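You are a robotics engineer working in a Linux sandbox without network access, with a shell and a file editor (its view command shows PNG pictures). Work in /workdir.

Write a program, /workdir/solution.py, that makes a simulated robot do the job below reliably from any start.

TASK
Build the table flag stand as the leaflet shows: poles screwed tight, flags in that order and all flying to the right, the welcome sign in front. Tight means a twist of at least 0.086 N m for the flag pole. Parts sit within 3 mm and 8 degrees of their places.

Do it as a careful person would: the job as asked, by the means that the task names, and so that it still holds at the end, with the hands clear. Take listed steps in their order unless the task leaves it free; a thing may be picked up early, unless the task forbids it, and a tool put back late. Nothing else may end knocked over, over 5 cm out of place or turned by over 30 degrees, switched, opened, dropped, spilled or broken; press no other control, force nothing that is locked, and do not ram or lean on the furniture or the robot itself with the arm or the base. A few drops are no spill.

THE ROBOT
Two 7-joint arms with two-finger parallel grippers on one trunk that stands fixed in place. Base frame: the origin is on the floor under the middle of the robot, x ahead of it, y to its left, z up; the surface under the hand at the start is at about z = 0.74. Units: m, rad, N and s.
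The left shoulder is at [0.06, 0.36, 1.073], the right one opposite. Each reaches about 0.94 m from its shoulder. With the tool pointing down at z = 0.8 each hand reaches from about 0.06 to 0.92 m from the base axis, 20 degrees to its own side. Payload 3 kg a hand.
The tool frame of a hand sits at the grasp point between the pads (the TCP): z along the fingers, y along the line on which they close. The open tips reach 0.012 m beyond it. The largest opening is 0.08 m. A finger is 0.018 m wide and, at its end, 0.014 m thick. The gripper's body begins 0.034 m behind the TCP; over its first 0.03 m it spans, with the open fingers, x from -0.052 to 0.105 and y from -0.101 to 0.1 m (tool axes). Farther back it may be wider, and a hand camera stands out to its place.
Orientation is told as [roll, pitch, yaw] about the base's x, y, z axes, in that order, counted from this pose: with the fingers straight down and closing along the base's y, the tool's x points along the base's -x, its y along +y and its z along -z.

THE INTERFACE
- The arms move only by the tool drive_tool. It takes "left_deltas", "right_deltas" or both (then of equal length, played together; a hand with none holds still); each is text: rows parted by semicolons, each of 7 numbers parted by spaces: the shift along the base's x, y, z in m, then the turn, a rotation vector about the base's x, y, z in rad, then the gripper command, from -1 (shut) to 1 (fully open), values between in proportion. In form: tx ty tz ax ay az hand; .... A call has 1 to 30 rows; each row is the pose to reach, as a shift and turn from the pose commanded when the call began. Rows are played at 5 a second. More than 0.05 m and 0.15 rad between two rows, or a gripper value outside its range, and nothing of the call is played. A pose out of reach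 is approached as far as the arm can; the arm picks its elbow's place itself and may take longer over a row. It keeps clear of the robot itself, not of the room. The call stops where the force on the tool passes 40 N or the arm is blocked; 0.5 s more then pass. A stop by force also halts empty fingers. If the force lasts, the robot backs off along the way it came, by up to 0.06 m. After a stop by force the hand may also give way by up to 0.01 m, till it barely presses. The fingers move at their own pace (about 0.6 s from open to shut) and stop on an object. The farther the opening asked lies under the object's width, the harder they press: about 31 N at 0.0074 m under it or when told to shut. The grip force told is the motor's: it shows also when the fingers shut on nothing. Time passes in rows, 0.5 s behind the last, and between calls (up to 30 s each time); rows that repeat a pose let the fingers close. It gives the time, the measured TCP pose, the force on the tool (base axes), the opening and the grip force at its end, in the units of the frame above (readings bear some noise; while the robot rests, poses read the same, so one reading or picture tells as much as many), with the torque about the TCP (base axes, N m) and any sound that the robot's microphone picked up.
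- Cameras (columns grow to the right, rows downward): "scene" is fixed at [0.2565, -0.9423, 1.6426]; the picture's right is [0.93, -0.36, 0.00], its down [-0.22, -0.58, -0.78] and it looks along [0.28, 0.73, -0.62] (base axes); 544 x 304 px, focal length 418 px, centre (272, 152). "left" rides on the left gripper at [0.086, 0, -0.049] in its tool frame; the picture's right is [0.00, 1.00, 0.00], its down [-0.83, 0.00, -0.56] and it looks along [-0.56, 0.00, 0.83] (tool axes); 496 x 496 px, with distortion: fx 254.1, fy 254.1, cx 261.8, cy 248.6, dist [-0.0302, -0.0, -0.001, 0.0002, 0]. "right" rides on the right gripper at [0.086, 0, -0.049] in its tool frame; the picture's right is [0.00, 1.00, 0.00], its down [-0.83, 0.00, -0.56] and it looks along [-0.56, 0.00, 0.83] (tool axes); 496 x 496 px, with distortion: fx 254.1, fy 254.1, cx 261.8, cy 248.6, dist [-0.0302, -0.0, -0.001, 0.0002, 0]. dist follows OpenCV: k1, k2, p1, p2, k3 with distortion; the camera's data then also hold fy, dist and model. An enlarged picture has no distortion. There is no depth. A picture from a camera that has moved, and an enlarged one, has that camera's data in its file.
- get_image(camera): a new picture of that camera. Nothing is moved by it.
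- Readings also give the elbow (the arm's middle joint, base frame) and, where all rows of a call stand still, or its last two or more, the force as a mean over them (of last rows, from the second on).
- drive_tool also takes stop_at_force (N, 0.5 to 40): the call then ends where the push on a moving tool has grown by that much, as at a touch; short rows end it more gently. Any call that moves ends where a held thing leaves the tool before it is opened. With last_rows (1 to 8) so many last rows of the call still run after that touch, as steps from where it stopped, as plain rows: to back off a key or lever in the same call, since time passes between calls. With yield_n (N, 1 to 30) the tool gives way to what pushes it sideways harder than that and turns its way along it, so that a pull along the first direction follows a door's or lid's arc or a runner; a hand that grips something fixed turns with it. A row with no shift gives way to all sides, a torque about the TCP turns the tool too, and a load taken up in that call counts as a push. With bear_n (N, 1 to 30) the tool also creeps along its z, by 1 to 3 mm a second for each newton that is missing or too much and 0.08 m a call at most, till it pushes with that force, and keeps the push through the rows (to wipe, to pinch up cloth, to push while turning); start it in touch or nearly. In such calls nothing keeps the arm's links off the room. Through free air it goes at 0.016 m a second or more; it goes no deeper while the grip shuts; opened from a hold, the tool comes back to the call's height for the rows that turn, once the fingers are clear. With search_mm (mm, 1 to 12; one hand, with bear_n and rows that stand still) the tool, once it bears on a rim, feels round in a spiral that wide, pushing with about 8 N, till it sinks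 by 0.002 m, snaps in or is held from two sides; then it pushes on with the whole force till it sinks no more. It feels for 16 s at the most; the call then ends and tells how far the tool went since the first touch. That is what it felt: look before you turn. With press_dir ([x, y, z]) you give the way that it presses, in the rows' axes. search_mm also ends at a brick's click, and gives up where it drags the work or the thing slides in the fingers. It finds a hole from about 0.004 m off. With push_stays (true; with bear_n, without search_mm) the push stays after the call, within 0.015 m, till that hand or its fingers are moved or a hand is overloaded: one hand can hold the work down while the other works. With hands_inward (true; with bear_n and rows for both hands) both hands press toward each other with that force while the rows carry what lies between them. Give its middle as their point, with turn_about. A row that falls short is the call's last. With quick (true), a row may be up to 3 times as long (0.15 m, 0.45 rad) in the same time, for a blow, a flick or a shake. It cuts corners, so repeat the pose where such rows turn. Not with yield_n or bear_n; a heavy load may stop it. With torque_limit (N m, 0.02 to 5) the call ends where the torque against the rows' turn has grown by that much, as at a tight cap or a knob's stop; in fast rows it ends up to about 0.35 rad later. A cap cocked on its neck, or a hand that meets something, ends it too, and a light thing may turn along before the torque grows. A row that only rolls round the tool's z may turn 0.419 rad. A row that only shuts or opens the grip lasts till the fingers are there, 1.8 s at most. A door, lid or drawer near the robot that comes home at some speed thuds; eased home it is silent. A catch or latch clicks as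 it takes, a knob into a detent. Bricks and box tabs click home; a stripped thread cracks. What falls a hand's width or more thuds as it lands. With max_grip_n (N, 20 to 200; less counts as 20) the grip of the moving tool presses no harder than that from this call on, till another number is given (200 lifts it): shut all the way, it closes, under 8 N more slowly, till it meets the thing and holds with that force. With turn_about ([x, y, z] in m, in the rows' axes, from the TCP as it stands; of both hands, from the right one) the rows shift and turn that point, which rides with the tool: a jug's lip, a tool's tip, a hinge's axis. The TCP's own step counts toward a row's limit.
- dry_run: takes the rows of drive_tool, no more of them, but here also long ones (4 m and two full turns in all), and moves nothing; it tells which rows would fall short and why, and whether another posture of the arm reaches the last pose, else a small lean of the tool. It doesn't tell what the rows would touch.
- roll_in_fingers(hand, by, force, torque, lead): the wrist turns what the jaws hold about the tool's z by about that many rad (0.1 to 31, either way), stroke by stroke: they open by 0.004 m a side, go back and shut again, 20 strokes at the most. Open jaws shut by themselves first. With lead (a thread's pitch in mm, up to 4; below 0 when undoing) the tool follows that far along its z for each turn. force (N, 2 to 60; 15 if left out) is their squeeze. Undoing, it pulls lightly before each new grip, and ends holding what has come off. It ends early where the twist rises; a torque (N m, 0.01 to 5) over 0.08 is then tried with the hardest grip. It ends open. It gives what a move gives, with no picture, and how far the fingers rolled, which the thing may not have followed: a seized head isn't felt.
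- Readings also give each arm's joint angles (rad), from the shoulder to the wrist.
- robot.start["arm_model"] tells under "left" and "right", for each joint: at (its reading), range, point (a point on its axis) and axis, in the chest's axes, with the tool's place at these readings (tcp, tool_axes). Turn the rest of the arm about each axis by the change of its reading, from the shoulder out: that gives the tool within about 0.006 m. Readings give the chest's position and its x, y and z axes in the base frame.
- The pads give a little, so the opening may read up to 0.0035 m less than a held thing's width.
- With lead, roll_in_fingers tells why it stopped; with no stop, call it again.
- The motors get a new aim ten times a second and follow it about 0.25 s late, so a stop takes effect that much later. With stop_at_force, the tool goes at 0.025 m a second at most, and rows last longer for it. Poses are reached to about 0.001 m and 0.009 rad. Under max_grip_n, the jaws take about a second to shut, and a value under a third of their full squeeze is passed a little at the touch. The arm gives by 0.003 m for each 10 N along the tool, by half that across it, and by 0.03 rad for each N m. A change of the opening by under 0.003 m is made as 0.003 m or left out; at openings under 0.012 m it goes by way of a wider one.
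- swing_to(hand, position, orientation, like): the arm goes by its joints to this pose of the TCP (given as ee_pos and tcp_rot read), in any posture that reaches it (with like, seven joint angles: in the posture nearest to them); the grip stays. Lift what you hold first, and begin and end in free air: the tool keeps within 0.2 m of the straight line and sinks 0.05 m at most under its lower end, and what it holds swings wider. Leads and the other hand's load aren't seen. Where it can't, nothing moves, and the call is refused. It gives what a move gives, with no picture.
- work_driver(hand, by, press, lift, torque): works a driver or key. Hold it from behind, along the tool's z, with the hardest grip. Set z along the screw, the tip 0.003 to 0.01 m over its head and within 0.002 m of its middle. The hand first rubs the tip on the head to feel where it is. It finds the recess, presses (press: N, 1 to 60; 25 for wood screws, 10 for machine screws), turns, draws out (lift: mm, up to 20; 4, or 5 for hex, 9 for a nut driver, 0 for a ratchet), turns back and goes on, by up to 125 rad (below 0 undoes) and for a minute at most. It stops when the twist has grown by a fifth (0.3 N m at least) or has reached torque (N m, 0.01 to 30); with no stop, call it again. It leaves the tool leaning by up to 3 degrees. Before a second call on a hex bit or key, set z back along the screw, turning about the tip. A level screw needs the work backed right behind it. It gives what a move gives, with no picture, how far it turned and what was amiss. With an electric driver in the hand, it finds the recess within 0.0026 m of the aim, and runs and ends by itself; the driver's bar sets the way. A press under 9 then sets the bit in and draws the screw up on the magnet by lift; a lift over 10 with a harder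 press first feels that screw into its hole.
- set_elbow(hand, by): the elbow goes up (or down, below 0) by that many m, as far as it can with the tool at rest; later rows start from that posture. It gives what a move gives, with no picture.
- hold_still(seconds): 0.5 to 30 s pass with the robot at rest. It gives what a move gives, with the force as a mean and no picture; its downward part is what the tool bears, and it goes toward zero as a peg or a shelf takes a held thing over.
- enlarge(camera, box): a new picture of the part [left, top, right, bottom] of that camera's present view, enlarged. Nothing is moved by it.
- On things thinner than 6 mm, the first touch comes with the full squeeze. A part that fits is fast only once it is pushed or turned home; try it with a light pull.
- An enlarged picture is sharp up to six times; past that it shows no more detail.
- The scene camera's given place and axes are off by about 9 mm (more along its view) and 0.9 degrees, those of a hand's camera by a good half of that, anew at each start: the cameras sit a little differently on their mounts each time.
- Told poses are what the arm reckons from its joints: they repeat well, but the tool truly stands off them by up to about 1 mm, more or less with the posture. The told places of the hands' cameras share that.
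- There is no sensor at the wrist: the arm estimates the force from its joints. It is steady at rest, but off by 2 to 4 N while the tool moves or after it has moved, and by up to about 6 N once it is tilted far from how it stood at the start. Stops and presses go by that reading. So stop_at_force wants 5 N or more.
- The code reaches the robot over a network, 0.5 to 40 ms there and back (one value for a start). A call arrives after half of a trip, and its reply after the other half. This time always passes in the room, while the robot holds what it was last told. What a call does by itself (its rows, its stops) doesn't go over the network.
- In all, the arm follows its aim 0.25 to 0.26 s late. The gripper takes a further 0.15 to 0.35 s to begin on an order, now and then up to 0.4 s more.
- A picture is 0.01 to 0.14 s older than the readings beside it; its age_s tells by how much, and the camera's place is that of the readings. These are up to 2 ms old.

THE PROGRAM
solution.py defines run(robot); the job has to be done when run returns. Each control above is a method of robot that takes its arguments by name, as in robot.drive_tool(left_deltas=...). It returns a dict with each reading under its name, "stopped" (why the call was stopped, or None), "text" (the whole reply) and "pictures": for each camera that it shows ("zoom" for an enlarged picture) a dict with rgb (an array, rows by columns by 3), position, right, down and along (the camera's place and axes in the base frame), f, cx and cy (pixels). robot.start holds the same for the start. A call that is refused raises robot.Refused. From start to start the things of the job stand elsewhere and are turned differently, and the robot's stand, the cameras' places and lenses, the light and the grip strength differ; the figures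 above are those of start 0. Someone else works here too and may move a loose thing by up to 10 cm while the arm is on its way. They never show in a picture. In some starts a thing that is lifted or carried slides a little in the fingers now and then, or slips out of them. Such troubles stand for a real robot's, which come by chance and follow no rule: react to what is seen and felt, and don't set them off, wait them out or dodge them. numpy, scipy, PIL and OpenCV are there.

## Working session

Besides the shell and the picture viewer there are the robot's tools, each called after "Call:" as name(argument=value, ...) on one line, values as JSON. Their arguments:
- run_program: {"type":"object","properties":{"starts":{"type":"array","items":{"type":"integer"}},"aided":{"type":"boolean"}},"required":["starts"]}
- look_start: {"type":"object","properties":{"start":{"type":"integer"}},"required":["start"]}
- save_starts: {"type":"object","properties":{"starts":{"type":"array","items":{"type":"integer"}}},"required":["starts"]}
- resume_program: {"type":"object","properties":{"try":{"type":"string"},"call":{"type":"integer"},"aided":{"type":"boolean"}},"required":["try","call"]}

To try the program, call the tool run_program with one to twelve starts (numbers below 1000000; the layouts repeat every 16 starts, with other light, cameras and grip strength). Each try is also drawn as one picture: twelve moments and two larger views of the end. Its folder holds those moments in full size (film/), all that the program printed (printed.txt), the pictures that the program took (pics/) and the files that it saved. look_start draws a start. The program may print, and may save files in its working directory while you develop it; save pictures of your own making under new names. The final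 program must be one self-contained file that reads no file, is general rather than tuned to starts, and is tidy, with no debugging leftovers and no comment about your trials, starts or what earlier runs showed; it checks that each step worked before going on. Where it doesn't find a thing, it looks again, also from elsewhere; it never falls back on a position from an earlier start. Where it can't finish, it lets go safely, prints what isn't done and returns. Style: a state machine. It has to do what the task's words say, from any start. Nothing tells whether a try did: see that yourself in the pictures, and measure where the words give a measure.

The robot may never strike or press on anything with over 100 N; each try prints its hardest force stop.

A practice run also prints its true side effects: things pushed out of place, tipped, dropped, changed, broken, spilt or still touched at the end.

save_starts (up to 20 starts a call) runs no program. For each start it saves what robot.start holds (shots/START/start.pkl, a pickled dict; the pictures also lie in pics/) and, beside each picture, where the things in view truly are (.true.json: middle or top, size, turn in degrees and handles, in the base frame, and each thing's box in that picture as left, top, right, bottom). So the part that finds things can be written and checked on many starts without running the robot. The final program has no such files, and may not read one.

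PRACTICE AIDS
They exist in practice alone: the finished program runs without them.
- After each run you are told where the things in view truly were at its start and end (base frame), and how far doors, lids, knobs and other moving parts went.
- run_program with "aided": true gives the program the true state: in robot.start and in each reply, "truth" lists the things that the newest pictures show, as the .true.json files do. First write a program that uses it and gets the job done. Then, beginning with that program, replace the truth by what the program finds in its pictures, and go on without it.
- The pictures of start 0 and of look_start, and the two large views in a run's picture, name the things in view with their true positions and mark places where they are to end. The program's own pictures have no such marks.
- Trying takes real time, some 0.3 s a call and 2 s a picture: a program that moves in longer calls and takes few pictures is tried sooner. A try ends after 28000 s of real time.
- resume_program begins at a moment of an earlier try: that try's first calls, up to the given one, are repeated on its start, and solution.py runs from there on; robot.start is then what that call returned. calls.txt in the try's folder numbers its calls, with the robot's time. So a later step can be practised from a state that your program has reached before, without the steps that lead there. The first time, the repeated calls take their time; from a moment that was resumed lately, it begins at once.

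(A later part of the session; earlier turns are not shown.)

```bash
cd /workdir && cat src/e_arm.py src/f_room.py src/g_scene.py
```

```text
# ------------------------------------------------------------------ the arms

class Trouble(Exception):
    """A step did not go as it should; the job looks again and has another try."""


class Arm:
    """One arm with its gripper and its camera.  Its poses are told in the frame that the camera sees."""

    TRAVEL, NEAR, GENTLE, CREEP = 40 * MM, 15 * MM, 4 * MM, 1 * MM      # lengths of a row
    OPEN = 0.08

    def __init__(self, robot, name):
        self.robot, self.name = robot, name
        self.side = 1 if name == "left" else -1
        self.shoulder = np.array([0.06, 0.36 * self.side, 1.073])
        self.camera = Camera()
        self.skew = np.zeros(6)     # from the told pose of the tool to the one that its camera is told at
        self.asked = self.OPEN      # the opening last asked for
        self.reply = robot.start

    def reading(self, key):
        return np.array(self.reply[f"{self.name}_{key}"], float)

    @property
    def told(self):
        roll, pitch, yaw = self.reading("tcp_rot")
        return Pose(self.reading("ee_pos"), tool_frame(yaw, pitch, roll))

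    @property
    def pose(self):
        told = self.told
        return Pose(told.p + self.skew[:3], turn(self.skew[3:]) @ told.R).raised(self.camera.lift)

    @property
    def opening(self):
        return float(self.reading("opening"))

    # -------- reach

    def azimuth(self, point):
        return math.atan2(point[1] - self.shoulder[1], point[0] - self.shoulder[0])

    def twist(self, pose):
        """A pose's tilt (a rotation vector) and how far its last joint is from the middle of its range."""
        axis = np.cross(-UP, pose.R[:, 2])
        tilt = axis / (np.linalg.norm(axis) + 1e-12) * math.acos(np.clip(-pose.R[2, 2], -1, 1))
        yaw = Pose(pose.p, turn(-tilt) @ pose.R).yaw
        return tilt, wrap(yaw - self.azimuth(pose.p) + self.side * math.pi / 4)

    def twisted(self, point, tilt, twist):
        return Pose(point, turn(tilt) @ tool_frame(twist + self.azimuth(point) - self.side * math.pi / 4))

    def wrist(self, pose):
        """The flange's axis at the height of the wrist, and the wrist's centre."""
        along = pose.R[:, 2]
        flange = pose.p - 0.207 * along
        inward = self.shoulder - flange
        return flange, flange + 0.088 * unit(inward - (inward @ along) * along)

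    def slack(self, pose):
        """How much farther the arm could stretch at this pose."""
        return 0.712 - np.linalg.norm(self.wrist(pose)[1] - self.shoulder)

    def pulled_in(self, pose):
        """The pose, moved level toward the shoulder as far as it takes to reach it with ease."""
        inward = unit(at_height(self.shoulder - pose.p, 0))
        for _ in range(60):
            if self.slack(pose) > 4 * MM:
                break
            pose = pose.shifted(5 * MM * inward)
        return pose

    # -------- moving

    def line(self, start, goal, step):
        """The poses of the rows along a straight line, turning the way that the last joint can."""
        (tilt, twist), (last_tilt, last_twist) = self.twist(start), self.twist(goal)
        first_yaw, last_yaw = twist + self.azimuth(start.p), last_twist + self.azimuth(goal.p)
        angle = abs(last_yaw - first_yaw) + np.linalg.norm(last_tilt - tilt)
        count = max(1, math.ceil(np.linalg.norm(goal.p - start.p) / step - 1e-6), math.ceil(angle / 0.13))
        poses = []
        for share in np.arange(1, count + 1) / count:
            point = start.p + share * (goal.p - start.p)
            poses.append(self.twisted(point, tilt + share * (last_tilt - tilt),
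                                      first_yaw + share * (last_yaw - first_yaw) - self.azimuth(point)))
        return poses

    def rows(self, start, poses):
        grip = 2 * self.asked / self.OPEN - 1
        return "; ".join(" ".join(f"{value:.6f}" for value in (*(pose.p - start.p), *turn_of(pose.R @ start.R.T), grip))
                         for pose in poses)

    def play(self, poses, **options):
        """Drives through the poses; returns why it was stopped, or None."""
        start = self.pose
        for first in range(0, len(poses), 22):
            batch = poses[first:first + 22]
            self.reply = self.robot.drive_tool(**{f"{self.name}_deltas": self.rows(start, batch)}, **options)
            if self.reply["stopped"] or "leant on" in self.reply["text"]:
                return self.reply["stopped"] or "it touched something"
            start = batch[-1]
        return None

    def follow(self, poses, **options):
        """Drives through poses that should be free."""
        goal = poses[-1]
        stop = self.play(poses + [goal], **options)
        if not stop and 2.5 * MM < np.linalg.norm(self.pose.p - goal.p) < 25 * MM:
            stop = self.play(self.line(self.pose, goal, self.NEAR) + [goal], **options)
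        if stop or np.linalg.norm(self.pose.p - goal.p) > 5 * MM:
            raise Trouble(f"the {self.name} arm did not arrive ({stop or 'it fell short'})")

    def move(self, goal, step=NEAR, **options):
        self.follow(self.line(self.pose, goal, step), **options)

    def settle(self, goal, within=0.4 * MM, point=(0, 0, 0)):
        """Corrects what the last move has left at a point of the tool; by halves, since small moves overshoot."""
        for _ in range(4):
            pose = self.pose
            angle = turn_of(goal.R @ pose.R.T)
            if np.linalg.norm((goal(point) - pose(point)) * (1, 1, 0.5)) < within and np.linalg.norm(angle) < 0.008:
                return
            self.move(Pose(pose.p + 0.6 * (goal.p - pose.p), turn(0.6 * angle) @ pose.R))

    def feel(self, shift, step=CREEP, force=7):
        """Goes straight on until it touches something; returns whether it did."""
        start = self.pose
        return self.play(self.line(start, start.shifted(shift), step), stop_at_force=force) is not None

    def jaws(self, opening, **options):
        self.asked = opening
        self.play([self.pose] * 5, **options)

    def can_follow(self, poses):
        """Asks the robot whether it could drive along these poses."""
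        spots = poses[::-math.ceil(len(poses) / 30)][::-1]
        answer = self.robot.dry_run(**{f"{self.name}_deltas": self.rows(self.pose, spots)})
        return not answer.get(f"{self.name} hand would fall short")

    # -------- looking

    def picture(self, box):
        picture = self.robot.enlarge(camera=self.name, box=[round(edge) for edge in box])["pictures"]["zoom"]
        view = View(picture, self.camera, self.opening)
        tool, told = view.told @ MOUNT.inverse(), self.told
        self.skew = np.r_[tool.p - told.p, turn_of(tool.R @ told.R.T)]
        return view

    def look(self, points, margin):
        """A picture of some points and what lies within the margin round them."""
        seen = (self.pose @ MOUNT).nudged(self.camera.mend).inverse()(np.atleast_2d(points))
        depth = np.maximum(seen[:, 2:], 0.02)
        pixels, rim = 254 * seen[:, :2] / depth + (262, 249), 254 * margin / depth
        low, high = (pixels - rim).min(0), (pixels + rim).max(0)
        half = np.clip((high - low).max() / 2, 42, 247)
        middle = np.clip((low + high) / 2, half, 495 - half)
        return self.picture([*(middle - half), *(middle + half)])


# ------------------------------------------------------------------ keeping clear

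def skin(shape, spacing=6 * MM):
    """Points all over a shape's surface."""
    points = []
    for piece in shape:
        for corners in piece[ConvexHull(piece, qhull_options="QJ").simplices]:
            count = math.ceil(np.linalg.norm(corners - np.roll(corners, 1, 0), axis=1).max() / spacing * 1.5)
            shares = np.array([(i, j, count - i - j) for i in range(count + 1) for j in range(count + 1 - i)]) / count
            points.append(shares @ corners)
    points = np.concatenate(points)
    points = points[np.argsort(-points[:, 2])]
    return points[np.unique(np.floor(points / spacing), axis=0, return_index=True)[1]]


BODY_BOXES = MM * np.array([[(-24, -101, -70), (24, 101, -34)], [(-31, -102, -135), (31, 102, -70)],
                            [(-52, -18, -90), (-20, 18, -41)], [(24, -9, -100), (75, 9, -55)],
                            [(70, -17, -88), (108, 17, -40)]])


def finger_boxes(opening):
    inner = opening / 2 / MM
    boxes = np.array([[(-9, inner, -12), (9, inner + 14, 12)], [(-11, inner, -34), (11, inner + 26, -12)]])
    return MM * np.concatenate([boxes, np.sort(boxes * (1, -1, 1), axis=1)])


def box_gap(pose, boxes, points):
    """The least distance from boxes in the tool's frame to the points and to the table."""
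    own = pose.inverse()(points)
    gap = min(np.linalg.norm(own - np.clip(own, low, high), axis=1).min(initial=1.0) for low, high in boxes)
    return min(gap, pose.p[2] + (boxes * pose.R[2]).min(1).sum(1).min() - TABLE)


def link_gap(arm, pose, points):
    """The least distance from the wrist and the forearm to the points."""
    flange, wrist = arm.wrist(pose)
    along, span = pose.R[:, 2], wrist - arm.shoulder
    length = np.linalg.norm(span)
    share = (0.327 ** 2 - 0.393 ** 2 + length ** 2) / (2 * length)
    elbow = arm.shoulder + share * span / length + math.sqrt(max(0.0, 0.327 ** 2 - share ** 2)) * unit(
        UP - span[2] * span / length ** 2)
    inward = arm.side * np.cross(unit(wrist - flange), along)
    fork = 0.55 * wrist + 0.45 * elbow
    rods = [(flange + 0.07 * along, flange - 0.04 * along, 0.048), (flange, wrist, 0.052), (fork, elbow, 0.062),
            (wrist + 0.082 * inward, fork + 0.035 * inward, 0.05), (wrist + 0.03 * inward, fork, 0.04)]
    gaps = []
    for a, b, radius in rods:
        share = np.clip((points - a) @ (b - a) / ((b - a) @ (b - a)), 0, 1)
        gaps.append(np.linalg.norm(points - a - share[:, None] * (b - a), axis=1).min(initial=1.0) - radius)
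    return min(gaps)


def effort(arm, poses, opening, points):
    """How awkward it is for an arm to take these poses among the points: the worst one counts, inf if it can't."""
    worst = 0.0
    twists = [arm.twist(pose) for pose in poses]
    slacks = [arm.slack(pose) for pose in poses]
    if min(slacks) < 0 or max(slacks) > 0.45 or max(abs(twist) for _, twist in twists) > 2.5:
        return math.inf
    for pose, (tilt, twist), slack in zip(poses, twists, slacks):
        distance = np.linalg.norm(points - pose.p, axis=1)
        near = points[distance < 0.2]
        body = min(box_gap(pose, BODY_BOXES, near), link_gap(arm, pose, points[points[:, 2] > TABLE + 0.05]))
        fingers = box_gap(pose, finger_boxes(opening), near)
        if body < 3 * MM or fingers < 0.5 * MM:
            return math.inf
        worst = max(worst, 3 * math.exp(-body / 0.012) + math.exp(-fingers / 0.005) + math.exp(-slack / 0.012)
                    + 0.04 * twist ** 2 + np.linalg.norm(tilt))
    return worst


# ------------------------------------------------------------------ what stands where

SHAPES = {"base": BASE, "block": BLOCK, "rack": RACK, "stud": STUD, "rosette": ROSETTE, "pole": POLE, "flag": FLAG,
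          "finial": FINIAL, "sign": SIGN}
FIXTURES = ("base", "block", "rack")
STEPS = ("rosette", "pole", "flag", "finial", "sign")      # in the leaflet's order
ROUND = ("rosette", "pole", "finial")
SKINS = {kind: skin(shape, (10 if kind in FIXTURES else 6) * MM) for kind, shape in SHAPES.items()}

# Heights over the base's top: where a part's foot ends up, and the top of what it goes onto.
FINIAL_DEPTH = 12 * MM
SEATS = {"stud": 0.0, "rosette": 0.0, "pole": ROSETTE_HEIGHT, "flag": ROSETTE_HEIGHT + SHOULDER_HEIGHT,
         "finial": ROSETTE_HEIGHT + POLE_LENGTH - FINIAL_DEPTH}
ENTRIES = {"rosette": STUD_HEIGHT, "pole": STUD_HEIGHT, "flag": ROSETTE_HEIGHT + POLE_LENGTH,
           "finial": ROSETTE_HEIGHT + POLE_LENGTH}
POSTS = range(len(STUD_PLACES))
SLOT_POST = len(STUD_PLACES)


class Thing:
    """Something on the table, with the pose that it was last seen in."""

    def __init__(self, kind, pose, colour=None, post=None):
        self.kind, self.pose, self.colour = kind, pose, colour
        self.post = post        # once it is mounted: the number of its stud from the left, or SLOT_POST
        self.fetched = False    # whether it has been brought nearer
        self.done = False       # whether it has been found to sit as it should

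    @property
    def shape(self):
        return SHAPES[self.kind]

    @property
    def pieces(self):
        return [self.pose(piece) for piece in self.shape]

    @property
    def points(self):
        return self.pose(SKINS[self.kind])

    @property
    def feature(self):
        """What sets it off from its background."""
        return likeness(FLAG_TINTS[self.colour]) if self.colour else steel if self.kind == "sign" else brass

    @property
    def golden(self):
        return self.kind in ("stud", "rosette", "pole", "finial") or self.colour == "yellow"


class Scene:
    def __init__(self):
        self.things = []
        self.clutter = np.zeros((0, 3))

    def find(self, kind, post=None):
        return next((thing for thing in self.things if (thing.kind, thing.post) == (kind, post)), None)

    def loose(self, *kinds):
        return [thing for thing in self.things if thing.kind in kinds and thing.post is None]

    def on_post(self, post):
        return [thing for thing in self.things if thing.post == post]

    def shift_post(self, post, shift):
        for thing in self.on_post(post):
            thing.pose = thing.pose.shifted(at_height(shift, 0))

    def empty_posts(self, kind):
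        return [post for post in ([SLOT_POST] if kind == "sign" else POSTS) if not self.find(kind, post)]

    def seat(self, kind, post):
        """The pose that a part is to end in."""
        if kind == "sign":
            return self.slot.raised(-SLOT_DEPTH)
        return Pose(at_height(self.find("stud", post).pose.p, BASE_TOP + SEATS[kind]), self.find("base").pose.R)

    @property
    def slot(self):
        return self.find("base").pose @ Pose(SLOT_PLACE)

    def points(self, *left_out):
        return np.concatenate([self.clutter] + [thing.points for thing in self.things if thing not in left_out])

    def points_later(self, thing):
        """The points that will be there once the poles stand on the base and it is this thing's turn."""
        stand = [self.seat(kind, post)(SKINS[kind]) for kind in ("pole", "flag", "finial") for post in POSTS]
        return np.concatenate([self.points(thing, *self.loose(*STEPS[:STEPS.index(thing.kind)]))] + stand)
```

```bash
cd /workdir && cat src/h_plan.py
```

```text
# ------------------------------------------------------------------ planning
# A grip is the pose of the tool in the frame of the part that it holds.

YAWS = np.radians(np.arange(0, 360, 15))
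WIDE = {"rosette": 50 * MM, "pole": 26 * MM, "flag": 24 * MM, "finial": 32 * MM, "sign": 18 * MM}
CRUISE = TABLE + 0.26       # whatever is above this height passes over everything
SHUT_TIPS = skin([brick((-9, 9), (-14, 14), (-12, 12))], 2 * MM)
EASY = 2.0                  # an effort below this leaves room to spare


def grip_for(kind, yaw=0.0, pitch=0.0, along=0.0):
    tips = 12 * MM * math.cos(pitch) + 9 * MM * abs(math.sin(pitch))
    height = {"rosette": tips + 2 * MM, "pole": POLE_LENGTH - 16 * MM, "flag": FLAG_HEIGHT - 4 * MM,
              "finial": BALL_HEIGHT, "sign": SIGN_HEIGHT - 1 * MM}[kind]
    return Pose([along, 0, height], tool_frame(yaw, pitch))


def fitting_grips(kind):
    """The upright grips in which a part can be fitted."""
    return [grip_for(kind, yaw) for yaw in ((0,) if kind in ROUND else (0, math.pi))]


def fetching_grips(kind):
    """Grips that only serve to bring a part nearer: leaning ones, and those off the middle of a flat part."""
    pitches = np.radians([0, 15, 25, 35, 45, -15, -25])
    if kind in ROUND:
        return [grip_for(kind, 0, pitch) for pitch in pitches]
    offsets, rise = ((0, 0.03, 0.05, 0.07), 0.0) if kind == "flag" else ((0, 0.02, 0.04, -0.02, -0.04), 4 * MM)
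    return [grip_for(kind, *way).raised(rise) for way in itertools.product((0, math.pi), pitches, offsets)]


def holds(kind, pose, grip):
    """The poses in which the tool can hold a part that has this pose; a round part may be turned."""
    return [spun(pose, yaw) @ grip for yaw in (YAWS if kind in ROUND else (0,))]


def overhead(arm, pose, hang):
    """Where the tool cruises above a pose, with something that hangs this far below it."""
    return arm.pulled_in(Pose(at_height(pose.p, max(pose.p[2], CRUISE + hang)), pose.R))


def column(arm, pose, rise=0.05, hang=0.06):
    """Some of the poses on the way down to a pose, whose last part is plumb."""
    low = pose.raised(rise)
    way = overhead(arm, low, hang).p - low.p
    return [pose, pose.raised(rise / 2), low] + [low.shifted(share * way) for share in (0.2, 0.45, 0.7)]


def cheapest(rated, nothing=(math.inf, None)):
    return min(rated, key=lambda item: item[0], default=nothing)


def easiest(arm, poses, opening, points, rise=0.05):
    """Of some poses of the tool, the one that is easiest to come down to, after its effort."""
    return cheapest((effort(arm, column(arm, pose, rise), opening, points), pose) for pose in poses if arm.slack(pose) > 0)


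def withdrawn(pose, distance):
    """A leaning tool's pose, drawn back on the level."""
    return pose.shifted(-distance * unit(at_height(pose.R[:, 2], 0)))


def pushing(flag_pose, axes, gap):
    """The pose in which the tips of shut fingers stand this far behind the top of a flag's panel."""
    tips = SHUT_TIPS @ axes.T @ flag_pose.R
    height = -9 * MM - tips[:, 2].min()
    return Pose(flag_pose([0.06, gap - tips[tips[:, 2] + height < 2 * MM, 1].min(), FLAG_HEIGHT + height]), axes)


def backed(pose, distance):
    """A tool's pose, drawn back along its fingers."""
    return pose @ Pose([0, 0, -distance])


# The flags leave no room for an upright hand over the slot.  So the sign goes into the slot's mouth
# leaning to the front, and the finger that it then rests on raises it until it drops in.
SIGN_LEAN = math.radians(42)
LEANING_SIGN = Pose([0, 0.6 * MM, -1.0 * MM], turn([SIGN_LEAN, 0, 0]))


def righting(slot, grip):
    """The poses in which the front one of the open fingers raises the leaning sign."""
    tip = np.array([0, -math.copysign(WIDE["sign"] / 2, grip.R[1, 1]), 12 * MM])
    poses = []
    for share in np.linspace(0, 1, 19):
        sign = slot @ Pose(LEANING_SIGN.p, turn([(1 - share) * SIGN_LEAN, 0, 0]))
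        axes = slot.R @ turn([SIGN_LEAN + share * math.radians(10), 0, 0]) @ grip.R
        poses.append(Pose(sign([grip.p[0], -1.5 * MM, grip.p[2] - (12 + 2 * share) * MM]) - axes @ tip, axes))
    return poses


# How a part is to be taken.  It goes to its post, or only nearer if that is None;
# swing tells how far a flag has to be pushed round on its peg first.
Plan = collections.namedtuple("Plan", "cost arm thing grasp post swing", defaults=[None] * 4 + [0.0])
NO_PLAN = Plan(math.inf)


class Planner:
    def __init__(self, scene, arms):
        self.scene, self.arms = scene, arms

    def grasp(self, arm, thing, grip, points):
        """The easiest pose of the tool for taking a part, after its effort."""
        if thing.kind not in ROUND:
            points = np.r_[points, thing.points]
        return easiest(arm, holds(thing.kind, thing.pose, grip), WIDE[thing.kind], points)

    def delivery(self, arm, kind, grip, post, part=None):
        """The easiest pose of the tool with a part just over its seat, after its effort."""
        if kind == "sign":
            points = self.scene.points_later(part)
            leaning, poses = self.scene.slot @ LEANING_SIGN @ grip, righting(self.scene.slot, grip)
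            cost = max(effort(arm, [leaning] + column(arm, backed(leaning, 0.06)), 3 * MM, points),
                       effort(arm, poses[::6] + column(arm, backed(poses[-1], 0.06)), WIDE[kind], points))
            return cost / 3, leaning
        points = self.scene.points(part, *self.scene.on_post(post))
        poses = holds(kind, self.scene.seat(kind, post).raised(3 * MM), grip)
        return easiest(arm, poses, WIDE[kind], points, ENTRIES[kind] - SEATS[kind] + 20 * MM)

    def direct(self, things, post):
        """The best plan to take one of some like parts straight to a post."""
        plans, kind = [], things[0].kind
        for arm, grip in itertools.product(self.arms, fitting_grips(kind)):
            delivery = self.delivery(arm, kind, grip, post, things[0] if len(things) == 1 else None)[0]
            for thing in things if delivery < math.inf else ():
                cost, grasp = self.grasp(arm, thing, grip, self.scene.points(thing))
                # Parts far to the right go first, while there are posts that the right arm reaches.
                first = 4 * (thing.pose.p[1] - min(other.pose.p[1] for other in things)) if kind != "pole" else 0.0
                plans.append(Plan(cost + delivery + min(first, 1.5), arm, thing, grasp, post))
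        return cheapest(plans, NO_PLAN)

    def swings(self, thing):
        """The angles by which a flag in the rack can be swung toward the robot without striking anything."""
        rack = self.scene.find("rack")
        if thing.kind != "flag" or thing.pose.p[2] < RACK_TOP - 5 * MM:
            return []
        points = self.scene.points(thing, rack)
        points = points[np.linalg.norm(points - thing.pose.p, axis=1) < 0.13]
        free = []
        for swing in wrap(rack.pose.yaw - thing.pose.yaw - np.radians([20, 35, 50, 62, 74])):
            own = spun(thing.pose, swing).inverse()(points)
            if np.linalg.norm(own - np.clip(own, (0, 0, 0), (0.085, 0, FLAG_HEIGHT)), axis=1).min(initial=1) < 9 * MM:
                break
            free += [swing] if swing < -0.2 else []
        return free

    def fetch(self, things):
        """The best plan to bring one of some parts nearer."""
        plans = []
        for thing in things:
            points = self.scene.points(thing)
            for swing in [0.0] + self.swings(thing):
                swung = Thing(thing.kind, spun(thing.pose, swing))
                for arm, grip in itertools.product(self.arms, fetching_grips(thing.kind)):
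                    cost, grasp = self.grasp(arm, swung, grip, points)
                    plans.append(Plan(cost + 15 * abs(grip.p[0]) + 0.7 * bool(swing), arm, thing, grasp, None, swing))
        return cheapest(plans, NO_PLAN)

    def next_move(self, things, post):
        """A plan that brings one of the parts to a post, or else nearer to it."""
        plan = self.direct(things, post)
        if plan.cost > 2 * EASY:
            fetch = self.fetch([thing for thing in things if not thing.fetched])
            if fetch.cost + 1.0 < plan.cost:
                return fetch
        if plan.cost == math.inf:
            raise Trouble(f"no arm can bring a {things[0].kind} to its post")
        return plan

    def hemmed_in(self):
        """The parts that the erected poles and their flags would keep the arms from."""
        def blocked(thing):
            grips = fitting_grips("finial") if thing.kind == "finial" else fetching_grips("sign")
            points = self.scene.points_later(thing)
            return all(self.grasp(arm, thing, grip, points)[0] > EASY for arm in self.arms for grip in grips)

        return [thing for thing in self.scene.loose("finial", "sign") if not thing.fetched and blocked(thing)]

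    def free_spots(self, thing):
        """Places on the bare table between the arms, the best first."""
        points = np.concatenate([self.scene.points(thing), self.scene.points_later(thing)])[:, :2]
        spots = [np.array([x, y, TABLE]) for x in np.arange(0.35, 0.72, 0.03) for y in np.arange(-0.3, 0.46, 0.03)]
        rooms = [np.linalg.norm(points - spot[:2], axis=1).min() for spot in spots]
        order = np.argsort([abs(spot[1]) + 0.5 * abs(spot[0] - 0.42) - 3 * min(room, 0.08) for spot, room in zip(spots, rooms)])
        return [spots[k] for k in order if rooms[k] > 0.04]

    def put_down(self, arm, thing, grip, post):
        """The pose in which a held part is best left on the table, to go on from there with ease."""
        kind, now = thing.kind, self.scene.points(thing)
        then = self.scene.points_later(thing) if kind in ("finial", "sign") else now
        takers = [(taker, taking) for taker in self.arms for taking in fitting_grips(kind)]
        if kind not in ROUND:
            takers = [way for way in takers if self.delivery(way[0], kind, way[1], post, thing)[0] < 1.5 * EASY]
        best = math.inf, None
        for spot in self.free_spots(thing)[:60]:
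            poses = [spun(Pose(spot), yaw) for yaw in YAWS]
            rated = [(easiest(arm, [pose @ grip], WIDE[kind], now)[0], pose) for pose in poses]
            for cost, pose in sorted(rated, key=lambda item: item[0])[:1 if kind in ROUND else 8]:
                there = Thing(kind, pose)
                if cost < best[0] and KDTree(now).query(there.points)[0].min() > 0.02:
                    onward = [self.grasp(taker, there, taking, then)[0] for taker, taking in takers]
                    best = cheapest([best, (max(cost - 0.5, (max if kind in ROUND else min)(onward, default=9)), pose)])
            if best[0] < EASY:
                break
        if best[1] is None:
            raise Trouble(f"there is no room to put a {kind} down")
        return best[1]

    def swing_stroke(self, flag, swing):
        """The arm that pushes a flag round on its peg, and its poses; the tool may straighten as it comes nearer."""
        points, rated = self.scene.points(flag), []
        for arm, yaw, pitch in itertools.product(self.arms, YAWS, np.radians([0, 15, 25, 35, -15, -22, -28, -35])):
            start = pushing(flag.pose, tool_frame(yaw, pitch), 5 * MM)
            cost = easiest(arm, [start], 0.0, np.r_[points, flag.points])[0]
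            for straightening in (0.0, 0.5) if cost < math.inf else ():
                poses = [pushing(spun(flag.pose, share * swing), tool_frame(yaw, pitch * (1 - share * straightening)), 0.0)
                         for share in np.linspace(0, 1, 13)]
                rated.append((cost + effort(arm, poses[4:12:4] + column(arm, poses[-1]), 0.0, points), arm, [start] + poses))
        cost, arm, poses = cheapest(rated, (math.inf, None, None))
        if cost == math.inf:
            raise Trouble("no arm can swing a flag round")
        return arm, poses

    def panel_grip(self, flag):
        """The arm that can turn a mounted flag to the right by its panel, and its grip."""
        points, seat = self.scene.points(flag), self.scene.seat("flag", flag.post)
        grips = [Pose([0.05, 0, FLAG_HEIGHT + 2 * MM], tool_frame(yaw)) for yaw in (0, math.pi)]
        return cheapest((effort(arm, column(arm, flag.pose @ grip) + [seat @ grip], WIDE["flag"], points), arm, grip)
                        for arm in self.arms for grip in grips)[1:]

    def face_view(self, thing, arms):
        """An arm, and the pose from which its camera has a free look at the face of a flat thing."""
        points, middle, rated = self.scene.points(), thing.points.mean(0), []
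        others = self.scene.points(thing, *self.scene.loose(*FIXTURES))
        for arm, side, height in itertools.product(arms, (1, -1), (0.10, 0.16, 0.22, 0.28)):
            place = middle + height * UP - side * (0.8 * height - 0.04) * thing.pose.R[:, 1]
            pose = Pose(place, tool_frame(thing.pose.yaw + side * math.pi / 2))
            line = np.linspace(middle, (pose @ MOUNT).p, 12)
            hidden = KDTree(others).query(line[1:])[0].min() < 0.02
            rated.append((effort(arm, column(arm, pose), Arm.OPEN, points) + 3 * height + 3 * hidden + 0.3 * (side < 0), arm, pose))
        cost, arm, pose = cheapest(rated)
        if cost == math.inf:
            raise Trouble(f"no arm can look at the {thing.kind}")
        return arm, pose

    def wrench_stroke(self, arm, pole):
        """The poses of a tightening stroke, with the tool leaning far enough for its body to pass the pole's tip."""
        point, points = pole.pose.p + (SHOULDER_HEIGHT - 12 * MM) * UP, self.scene.points(pole)
        rated = []
        for yaw in arm.azimuth(point) + np.radians(np.arange(-90, 121, 15)):
            stroke = [Pose(point, tool_frame(yaw - angle, -1.1)) for angle in np.arange(0, 0.41, 0.05)]
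            cost = effort(arm, stroke[::4] + column(arm, withdrawn(stroke[0], 0.06)), 30 * MM, points)
            rated.append((cost + 0.3 * abs(yaw - 0.2 - arm.azimuth(point)), stroke))
        for cost, stroke in sorted(rated, key=lambda item: item[0]):
            if cost < math.inf and arm.can_follow(arm.line(arm.pose, stroke[0], Arm.TRAVEL) + stroke):
                return stroke
        raise Trouble("there is no room to tighten a pole")
```

```bash
cd /workdir && cat src/j_work.py src/k_job.py
```

```text
# ------------------------------------------------------------------ skills

class Worker:
    """The motions and measurements that the job is made of."""

    def __init__(self, robot):
        self.robot = robot
        self.arms = [Arm(robot, name) for name in HANDS]
        self.scene = Scene()
        self.planner = Planner(self.scene, self.arms)
        self.load = None    # the part that is held
        self.holder = None  # the arm that holds it
        self.grip = None

    @property
    def load_pose(self):
        return self.holder.pose @ self.grip.inverse()

    # -------- getting about

    def hang(self, arm):
        """How far below the tool's point the hand and its load can reach."""
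        if arm is not self.holder:
            return 0.06
        return max(0.06, arm.pose.p[2] - self.load_pose(SKINS[self.load.kind])[:, 2].min())

    def travel(self, arm, goal):
        """Goes to a pose, with the other arm out of the way."""
        for other in self.arms:
            if other is not arm:
                self.park(other)
        self.cross(arm, goal)

    def cross(self, arm, goal):
        """Goes straight to a pose if there is room for that, else over everything."""
        start, hang = arm.pose, self.hang(arm)
        poses = arm.line(start, goal, Arm.NEAR)
        if arm is self.holder or not self.scene.things or effort(arm, poses, arm.asked, self.scene.points()) > EASY:
            first, last = overhead(arm, start, hang), overhead(arm, goal, hang)
            poses = (arm.line(start, first, 0.025) + [first] + arm.line(first, last, Arm.TRAVEL) + [last]
                     + arm.line(last, goal, 0.025))
        arm.follow(poses + [goal])

    def park(self, arm):
        parking = Pose([0.30, 0.40 * arm.side, 1.18], tool_frame())
        if np.linalg.norm(arm.pose.p - parking.p) > 0.01:
            self.cross(arm, parking)

    # -------- measuring

    def screens(self, view, thing):
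        """The pieces of other things that may hide a thing, or be taken for it."""
        def distance(other):
            return np.linalg.norm(other.points.mean(0) - view.eye.p)

        return [piece for other in self.scene.things if other is not thing and other.kind not in FIXTURES
                and (other.golden and thing.golden or distance(other) < distance(thing)) for piece in other.pieces]

    def measure(self, view, thing, spread, reach, screens=None, turns=(0.0,), pivot=(0, 0, 0)):
        """A thing's pose in a picture, tried from several turns; Trouble if it isn't there."""
        screens = self.screens(view, thing) if screens is None else screens
        fits = [fit([view], thing.shape, spun(thing.pose, angle), thing.feature, spread, reach, screens, pivot) for angle in turns]
        pose, quality = max(fits, key=lambda found: found[1])
        if quality < 0.5:
            raise Trouble(f"a {thing.kind} is not where it was expected")
        return pose

    def sight(self, arm, thing, reach):
        """Measures a standing thing from where the hand is."""
        points = thing.points
        view = arm.look(points[points[:, 2] > points[:, 2].max() - 0.06], reach + (3 if thing.kind in ROUND else 12) * MM)
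        spread = {"flag": (8, 8, 0.3, 3, 3, 100), "sign": (8, 8, 0.3, 10, 0, 50), "pole": (5, 5, 0.3, 8, 8, 0)}
        turns = (0.0, -0.15, 0.15) if thing.kind == "flag" else (0.0,)
        thing.pose = self.measure(view, thing, spread.get(thing.kind, (8, 8, 0.2, 0, 0, 0)), reach, turns=turns)

    def sight_post(self, view, target):
        """Measures where a post stands, by its flag if it has one and then by its topmost part."""
        scene, post = self.scene, target.post
        flag = scene.find("flag", post)
        screens = [piece for other in scene.things if other.post != post and other.golden or other is self.load
                   for piece in other.pieces]
        if flag:
            found = self.measure(view, flag, (6, 6, 0.2, 0, 0, 60), 8 * MM, screens)
            scene.shift_post(post, found.p - flag.pose.p)
            flag.pose = found
            screens += flag.pieces
        tip = POLE_LENGTH * UP if target.kind == "pole" else np.zeros(3)
        lean = 3 if target.kind == "pole" else 0
        found = self.measure(view, target, (6, 6, 0.05, lean, lean, 0), (2 if flag else 8) * MM, screens, pivot=tip)
        scene.shift_post(post, found(tip) - target.pose(tip))

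    def check_load(self, views):
        """Measures how the held part sits in the fingers; it may slide and turn between the pads."""
        tool, part = views[0].tool, self.load
        part.pose = tool @ self.grip.inverse()
        shape, screens = [self.grip.inverse()(piece) for piece in part.shape], self.screens(views[0], part)
        spread = (2, 0.3, 2, 5, 30, 0 if part.kind in ROUND else 5)
        if part.kind == "finial":       # its ball mirrors the hand, and so has no clear outline
            shape, screens, spread = shape[:1], screens + part.pieces[1:], (0.3, 0.3, 2, 15, 15, 0)
        pose, quality = fit(views, shape, tool, part.feature, spread, 6 * MM, screens)
        if quality < 0.5:
            raise Trouble(f"the {part.kind} has shifted in the fingers")
        part.pose = pose @ self.grip.inverse()
        self.grip = part.pose.inverse() @ tool

    def look_at_load(self):
        return self.holder.look(self.load_pose(SKINS[self.load.kind]), 8 * MM)

    def vantage(self, arm, poses, target):
        """Of some poses of the tool, a free one from which the target and the load show against a plain background."""
        tip = target.points[target.points[:, 2].argmax()]
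        golden = np.concatenate([thing.points for thing in self.scene.things
                                 if thing.golden and thing is not self.load and thing.post != target.post])
        points = self.scene.points(self.load)

        def cost(pose):
            eye = (pose @ MOUNT).p
            rays = (golden - eye) / np.linalg.norm(golden - eye, axis=1, keepdims=True)
            apart = [np.linalg.norm(rays - unit(point - eye), axis=1).min() for point in (tip, (pose @ self.grip.inverse()).p)]
            return effort(arm, [pose], arm.asked, points) + 3 * math.exp(-apart[0] / 0.04) + 2 * math.exp(-apart[1] / 0.06)

        return min(poses, key=cost)

    # -------- taking and leaving

    def come_down(self, arm, goal, height):
        """Comes to a pose from straight above, ready to stop at a touch."""
        arm.move(goal.raised(height))
        for force in (9, 12):
            if not arm.feel(goal.p - arm.pose.p, Arm.GENTLE, force):
                return arm.settle(goal, 0.6 * MM)
        raise Trouble("the fingers met something on their way down")

    def grasp(self, arm, thing, grasp):
        """Looks at a part from close by and shuts the fingers on it."""
        grip, expected = thing.pose.inverse() @ grasp, thing.pose
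        arm.asked = WIDE[thing.kind]
        self.travel(arm, arm.pulled_in(grasp.raised(0.055)))
        self.sight(arm, thing, 14 * MM)
        if thing.kind == "pole":
            tip = POLE_LENGTH * UP
            thing.pose = Pose(thing.pose(tip) - tip, expected.R)
        grasp = Pose(thing.pose.p, yawed(thing.pose.yaw)) @ grip
        self.come_down(arm, grasp, thing.points[:, 2].max() - grasp.p[2] + 20 * MM)
        arm.jaws(0.0)

    def take(self, arm, thing, grasp):
        self.grasp(arm, thing, grasp)
        self.load, self.holder, self.grip = thing, arm, thing.pose.inverse() @ arm.pose
        arm.move(arm.pose.raised({"flag": 0.05, "pole": 0.04, "sign": 0.02}.get(thing.kind, 0.03)), 8 * MM)
        self.check_load([self.look_at_load()])

    def let_go(self, post=None):
        """Opens the fingers, leaving the part on the table or on a post."""
        self.load.pose, self.load.post = self.load_pose, post
        self.holder.jaws(WIDE[self.load.kind])
        self.load = self.holder = self.grip = None

    def lower(self, level, step):
        """Lowers the held part until its foot is at a level, or rests on something.  Returns what is missing."""
        for force in (8, 11):
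            way = self.load_pose.p[2] - level
            if way > 0.8 * MM:
                self.holder.feel(-way * UP, step, force)
        return self.load_pose.p[2] - level

    def put_down(self, post):
        """Stands the held part on the table, where it can be taken again for its post."""
        arm, part = self.holder, self.load
        pose = self.planner.put_down(arm, part, self.grip, post)
        self.travel(arm, pose.raised(0.03) @ self.grip)
        self.check_load([self.look_at_load()])
        arm.move(pose.raised(5 * MM) @ self.grip, 8 * MM)
        self.lower(TABLE + 0.1 * MM, Arm.CREEP)
        for _ in range(0 if part.kind in ROUND else 2):     # a plate on its edge falls over if it is let go at once
            arm.jaws(arm.opening + 3.3 * MM)
        self.let_go()
        part.pose, part.fetched = Pose(at_height(part.pose.p, TABLE), yawed(part.pose.yaw)), True
        arm.move(arm.pose.raised(0.055), 10 * MM)
        self.sight(arm, part, 8 * MM)

    def swing(self, flag, angle):
        """Pushes a flag round on its peg, until its panel is within reach."""
        goal = flag.pose.yaw + angle
        arm, poses = self.planner.swing_stroke(flag, angle)
        arm.asked = 0.0
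        self.travel(arm, arm.pulled_in(poses[0].raised(0.055)))
        expected = flag.pose
        self.sight(arm, flag, 14 * MM)
        mend = Pose(flag.pose.p, yawed(flag.pose.yaw)) @ expected.inverse()
        poses = [Pose(mend(pose.p), pose.R) for pose in poses]
        self.come_down(arm, poses[0], 18 * MM)
        arm.follow(poses, stop_at_force=14)
        flag.pose = Pose(flag.pose.p, yawed(goal))
        off = 4 * MM * flag.pose.R[:, 1]
        arm.follow([arm.pose.shifted(off)] + arm.line(arm.pose.shifted(off), arm.pose.shifted(off + 0.055 * UP), Arm.NEAR))
        self.sight(arm, flag, 8 * MM)

    # -------- fitting

    def line_up(self, post):
        """Brings the held part just over its post, by a picture that shows both.  Returns the pose of its seat."""
        arm, part, scene = self.holder, self.load, self.scene
        kind = part.kind
        cost, seated = self.planner.delivery(arm, kind, self.grip, post, part)
        if cost == math.inf:
            raise Trouble(f"the {kind} can't be brought to its post")
        axes = yawed((seated @ self.grip.inverse()).yaw)
        entry = ENTRIES[kind] - SEATS[kind]
        target = scene.find({"rosette": "stud", "pole": "rosette"}.get(kind, "pole"), post)
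        over = Pose(scene.seat(kind, post).p, axes).raised(entry + 20 * MM) @ self.grip
        self.travel(arm, self.vantage(arm, [over @ Pose([0, y, 0]) for y in (-0.02, 0.02, -0.03, 0.03, -0.04, 0.04)], target))

        part.pose = self.load_pose
        own = SKINS[kind]
        foot = part.pose(own[(own[:, 2] < 0.06) & (np.linalg.norm(own[:, :2], axis=1) < 0.02)])
        top = target.points[target.points[:, 2] > target.points[:, 2].max() - 0.025]
        view = arm.look(np.r_[foot, top], 9 * MM)
        self.check_load([view, self.look_at_load()] if kind in ("pole", "flag") else [view])
        self.sight_post(view, target)
        seat = Pose(scene.seat(kind, post).p, axes)
        if kind == "pole":
            over = view.tool.shifted(seat.raised(entry).p - part.pose.p)
        else:
            over = seat.raised(entry) @ self.grip
        high, low = over.raised(15 * MM), over.raised(2 * MM)
        arm.follow(arm.line(arm.pose, high, Arm.NEAR) + arm.line(high, low, 7 * MM))
        arm.settle(low, point=self.grip.inverse().p)
        return seat

    def thread_on(self, post):
        """Gets the held part's hole onto its post.  Returns the pose of its seat."""
        arm, kind = self.holder, self.load.kind
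        inside = BASE_TOP + ENTRIES[kind] - 4 * MM
        for attempt in range(3):
            seat = self.line_up(post)
            arm.feel(-8 * MM * UP)
            if self.load_pose.p[2] > inside:
                arm.play([arm.pose] * 6, bear_n=5, **({"search_mm": 3} if attempt else {}))
            if self.load_pose.p[2] < inside:
                return seat
            arm.move(arm.pose.raised(20 * MM))
        raise Trouble(f"the {kind} does not go onto its post")

    def slide_on(self, post):
        """Slides the held rosette or flag down its post."""
        arm, part = self.holder, self.load
        seat = self.thread_on(post)
        if self.lower(seat.p[2] + 0.5 * MM, Arm.GENTLE) > 4 * MM:
            raise Trouble(f"the {part.kind} sticks on its post")
        self.let_go(post)
        part.pose = seat
        arm.move(arm.pose.raised(0.05), 10 * MM)

    def press_on(self, post):
        """Pushes the held finial home."""
        arm, part = self.holder, self.load
        seat = self.thread_on(post)
        arm.play([arm.pose] * 10, bear_n=20)
        self.let_go(post)
        part.pose = seat
        arm.move(arm.pose.raised(0.05), 10 * MM)

    def screw_on(self, post):
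        """Sets the held pole onto its stud and spins it down by its tip."""
        arm, part = self.holder, self.load
        seat = self.thread_on(post)
        self.load = self.holder = self.grip = None
        part.post, part.pose = post, seat
        self.spin(arm)

    def spin(self, arm):
        for _ in range(3):
            arm.reply = self.robot.roll_in_fingers(hand=arm.name, by=31, force=30, torque=0.1, lead=1.0)
            if arm.reply["stopped"]:
                break
        arm.asked = WIDE["pole"]
        arm.follow([arm.pose] * 3 + arm.line(arm.pose, arm.pose.raised(0.05), 10 * MM))

    def wrench(self, arm, pole):
        """Tightens a pole by its thick shaft, where the fingers have twice the lever, until they slip."""
        stroke = self.planner.wrench_stroke(arm, pole)
        arm.asked = 30 * MM
        outside = withdrawn(stroke[0], 0.06)
        self.travel(arm, outside)
        view = arm.look(pole.points, 8 * MM)
        self.measure(view, pole, (3, 3, 3, 3, 3, 0), 6 * MM, [])
        for _ in range(2):
            arm.move(stroke[0], 10 * MM)
            arm.settle(stroke[0], 0.6 * MM)
            arm.jaws(0.0)
            arm.play([Pose(arm.pose.p, pose.R @ stroke[0].R.T @ arm.pose.R) for pose in stroke])
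            arm.jaws(30 * MM)
        arm.move(stroke[0], 10 * MM)
        arm.move(outside)


# ------------------------------------------------------------------ the job

class Job(Worker):
    def __init__(self, robot):
        super().__init__(robot)
        self.views = []

    def photograph(self):
        for arm in self.arms:
            self.park(arm)
        self.views = []
        for arm, ys in zip(self.arms, ((0.45, 0.18), (-0.35, -0.08))):
            views = []
            for x, y in ((0.42, ys[0]), (0.66, ys[0]), (0.66, ys[1]), (0.42, ys[1])):
                arm.move(Pose([x, y, 1.12], tool_frame()), Arm.TRAVEL)
                views.append(arm.picture([42, 0, 482, 440]))
            arm.camera.grey = table_tint(views)
            self.views += views
            self.park(arm)

    def map_table(self):
        survey = Survey(self.views)
        base = survey.base()
        block, poles = survey.block()
        flags = survey.flags()
        things = [Thing("base", base), Thing("block", block), Thing("rack", flags["green"])]
        things += [Thing("stud", Pose(base(STUD_PLACES[post])), post=post) for post in POSTS]
        things += [Thing("pole", Pose(place)) for place in poles]
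        things += [Thing("flag", pose, colour) for colour, pose in flags.items()]
        things.append(Thing("sign", flags["green"] @ Pose(SIGN_IN_RACK)))
        survey.hide([piece for thing in things if thing.kind == "pole" for piece in thing.pieces])
        for kind, places in zip(("rosette", "finial"), survey.loose_parts()):
            things += [Thing(kind, Pose(place)) for place in places]
        self.scene.things = things
        self.scene.clutter = survey.clutter([piece for thing in things for piece in thing.pieces])

    def calibration_poses(self, arm, place):
        middle = arm.twisted(place, np.zeros(3), 0.0).yaw
        groups = [[Pose(at_height(place, TABLE + height), tool_frame(middle + yaw)) for yaw in yaws]
                  for height, yaws in ((0.28, (0, -1.5, 1.5)), (0.12, (1.5, 0, -1.5)))]
        for shift, roll in ((0.05, 0), (-0.05, 0), (0, 0.4), (0, -0.4)):
            groups.append([Pose(place, tool_frame(middle, 0, roll)) @ Pose([0, shift, -0.135])])
        return groups

    def calibrate_arm(self, arm):
        points = self.scene.points()

        def awkwardness(thing):
            poses = sum(self.calibration_poses(arm, thing.pose.p), [])
            return effort(arm, poses, Arm.OPEN, points) + flat_distance(thing.pose.p, (0.58, 0.12 * arm.side))

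        thing = min(self.scene.loose("rosette", "finial"), key=awkwardness)
        groups = []
        for poses in self.calibration_poses(arm, thing.pose.p):
            groups.append([])
            for pose in poses:
                self.travel(arm, pose)
                groups[-1].append(arm.look(thing.pose.p + 0.01 * UP, 0.038))
        left = calibrate(arm.camera, groups, thing.shape, thing.pose.p)
        print("cal", arm.name, thing.kind, thing.pose.p, awkwardness(thing), left, arm.camera.mend, arm.camera.lift)
        self.park(arm)
```

```bash
cd /workdir && tail -30 runs/026_start4/printed.txt | cut -c1-300; tail -12 runs/026_start4/calls.txt | cut -c1-400; ls runs/026_start4 runs/026_start4/pics | head -60; cat dev.py t16.py mont.py
```

```text
== checkpoint 566 on table
  #570 drive l n6 {'stop_at_force': 9} p[378.6, 0.2, 775.2] F[-0.9, 0.0, 0.5] T[-0.04, -0.1, 0.24] op18.0 g0  
== checkpoint 575 sign held
Traceback (most recent call last):
  File "solution.py", line 1595, in run
    job.travel(a,backed(lean,0.06))
    ~~~~~~~~~~^^^^^^^^^^^^^^^^^^^^^
  File "solution.py", line 1183, in travel
    self.cross(arm, goal)
    ~~~~~~~~~~^^^^^^^^^^^
  File "solution.py", line 1193, in cross
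    arm.follow(poses + [goal])
    ~~~~~~~~~~^^^^^^^^^^^^^^^^
  File "solution.py", line 683, in follow
    raise Trouble(f"the {self.name} arm did not arrive ({stop or 'it fell short'})")
<run_path>.Trouble: the left arm did not arrive (it fell short)
566 1483.0 s enlarge
567 1486.8 s drive_tool
568 1486.8 s enlarge
569 1488.1 s drive_tool
570 1489.8 s drive_tool
571 1490.7 s drive_tool
572 1491.6 s drive_tool
573 1493.5 s drive_tool
574 1494.8 s drive_tool
575 1494.8 s enlarge
576 1498.5 s drive_tool
577 1499.2 s drive_tool
runs/026_start4:
calls.txt
film
film.png
job_566.pkl
job_575.pkl
pics
printed.txt
snap_561_tabler.jpg
snap_566_tablel.jpg
snap_568_edge567.jpg
solution.py
view_edge567.pkl
view_tablel.pkl
view_tabler.pkl

runs/026_start4/pics:
622_zoom.json
622_zoom.png
624_zoom.json
624_zoom.png
629_zoom.json
629_zoom.png
631_zoom.json
631_zoom.png
638_zoom.json
638_zoom.png
import glob,pickle,time,sys
for f in sorted(glob.glob('/workdir/src/*.py')): exec(compile(open(f).read(),f,'exec'))
np.set_printoptions(precision=2,suppress=True,linewidth=200)
def draw(view,pieces,sc=1,col=(255,0,255),im=None,hid=True):
    if im is None: im=cv2.resize(view.rgb,None,fx=sc,fy=sc,interpolation=cv2.INTER_CUBIC)[...,::-1].copy()
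    m=view.cover(view.hand_pieces()) if hid else np.zeros(view.rgb.shape[:2],np.uint8)
    if len(pieces):
      P,n=outline(view,pieces,m)
      for p in view.project(P): cv2.circle(im,tuple(np.round((p+0.5)*sc-0.5).astype(int)),1 if sc>1 else 0,col,-1)
    return im
def grid(ims,cols,name='v/a.png',flip=True,sc=1):
    ims=[i[::-1,::-1] if flip else i for i in ims]; ims=ims+[ims[0]*0]*(-len(ims)%cols)
    g=np.vstack([np.hstack(ims[i:i+cols]) for i in range(0,len(ims),cols)])
    cv2.imwrite('/workdir/'+name,g if sc==1 else cv2.resize(g,None,fx=sc,fy=sc,interpolation=cv2.INTER_AREA))
def load(s):
    r=glob.glob('/workdir/runs/00[67]_start%d'%s)[0]
    st,log=pickle.load(open(r+'/log.pkl','rb')); cal=pickle.load(open('/workdir/cal.pkl','rb'))[s]
    C={h:Camera() for h in HANDS}
    for h in HANDS: C[h].__dict__.update(cal[h])
    return C,log,[View(e['pic'],C[e['hand']]) for e in log if e['tag']=='survey']
def mkview(d):
    v=View.__new__(View); v.__dict__.update(d); v.told=Pose(**d['told']); c=Camera(); c.__dict__.update(d['camera']); v.camera=c; return v
def meas(r):
    log,T=pickle.load(open('/workdir/runs/%s/log.pkl'%r,'rb'))
    return [(e['tag'],mkview(e['v'])) for e in log],[Thing(k,Pose(**p),c) for k,c,p in T]
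def pfit(views,fn,p0,feature,windows=(14,10,7,4,3,3),hide=None,sig=3.0):
    p0=np.array(p0,float); p=p0.copy(); maps=[feature(*v.tints()).astype(np.float32) for v in views]
    masks=[cv2.dilate(v.cover(v.hand_pieces()+(hide or [])),np.ones((7,7),np.uint8)) for v in views]
    def sd(v,piece,spots):
        h=cv2.convexHull(v.project(piece).astype(np.float32),returnPoints=False)[:,0]; q=v.project(piece)[h]; e=np.roll(q,-1,0)-q; l=np.linalg.norm(e,axis=1); k=l>1e-3
        n=np.c_[e[k,1],-e[k,0]]/l[k,None]; return (spots@n.T-(q[k]*n).sum(1)).max(1)
    for w in windows:
        M=[]; P=fn(p)
        for v,m,mask in zip(views,maps,masks):
            allm=v.cover(P)|mask
            for i,piece in enumerate(P):
                pts,n=outline(v,[piece],allm)
                if len(pts)<2: continue
                px=v.project(pts); o,s=nearest_edges(m,px,n,w); M.append((v,i,px+n*o[:,None],ramp(s,0.02,0.1)/np.sqrt(1+(o/(0.35*w))**2)))
        def res(q):
            P=fn(q); return np.concatenate([wt*sd(v,P[i],sp) for v,i,sp,wt in M]+[(q-p0)/sig])
        r=least_squares(res,p,max_nfev=10,diff_step=None,x_scale=1.0); p=r.x
    return p,np.sqrt(np.mean(r.fun**2))
from dev import *
exec(open('o_log.py').read().split('_fit=fit')[0]); exec('def dump'+open('o_log.py').read().split('def dump')[1].split('def checkpoint')[0])
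def getfit(f):
    views,shape,guess,spread,reach,behind,pivot,name,cl=undump(pickle.load(open(f,'rb')))
    return views,shape,guess,(likeness(cl[0]) if cl else globals()[name]),spread,reach,behind,pivot
if __name__=='__main__':
  ims=[]
  for f in sorted(glob.glob('runs/02[12]_start4/fit_*.pkl')):
    a=list(getfit(f))
    if tuple(a[4])!=(2,0.3,2,30,30,0): continue
    o=[]
    for sp in ((2,0.3,2,30,30,0),(0.4,0.3,3,15,15,0),(0.2,0.2,3,8,8,0)):
        a[4]=sp; p,q=fit(*a); d=a[2].inverse()@p; o.append('q%.2f %s'%(q,d([0,0,0.0228])*1000-(0,0,22.8)))
    print(f[-14:],*o,sep='   ')
    ims.append(cv2.imread(f[:-3]+'jpg'))
  grid(ims,5,flip=False,sc=0.75)
import sys
from PIL import Image
# mont.py out cols scale rot files...
out,cols,sc,rot=sys.argv[1],int(sys.argv[2]),float(sys.argv[3]),int(sys.argv[4])
ims=[Image.open(f).convert('RGB') for f in sys.argv[5:]]
ims=[i.rotate(rot,expand=True).resize((int((i.width if rot%180==0 else i.height)*sc),int((i.height if rot%180==0 else i.width)*sc)),Image.LANCZOS) for i in ims]
w=max(i.width for i in ims);h=max(i.height for i in ims)
W=Image.new('RGB',(w*cols,h*((len(ims)+cols-1)//cols)))
for k,i in enumerate(ims): W.paste(i,(w*(k%cols),h*(k//cols)))
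W.save(out)
```

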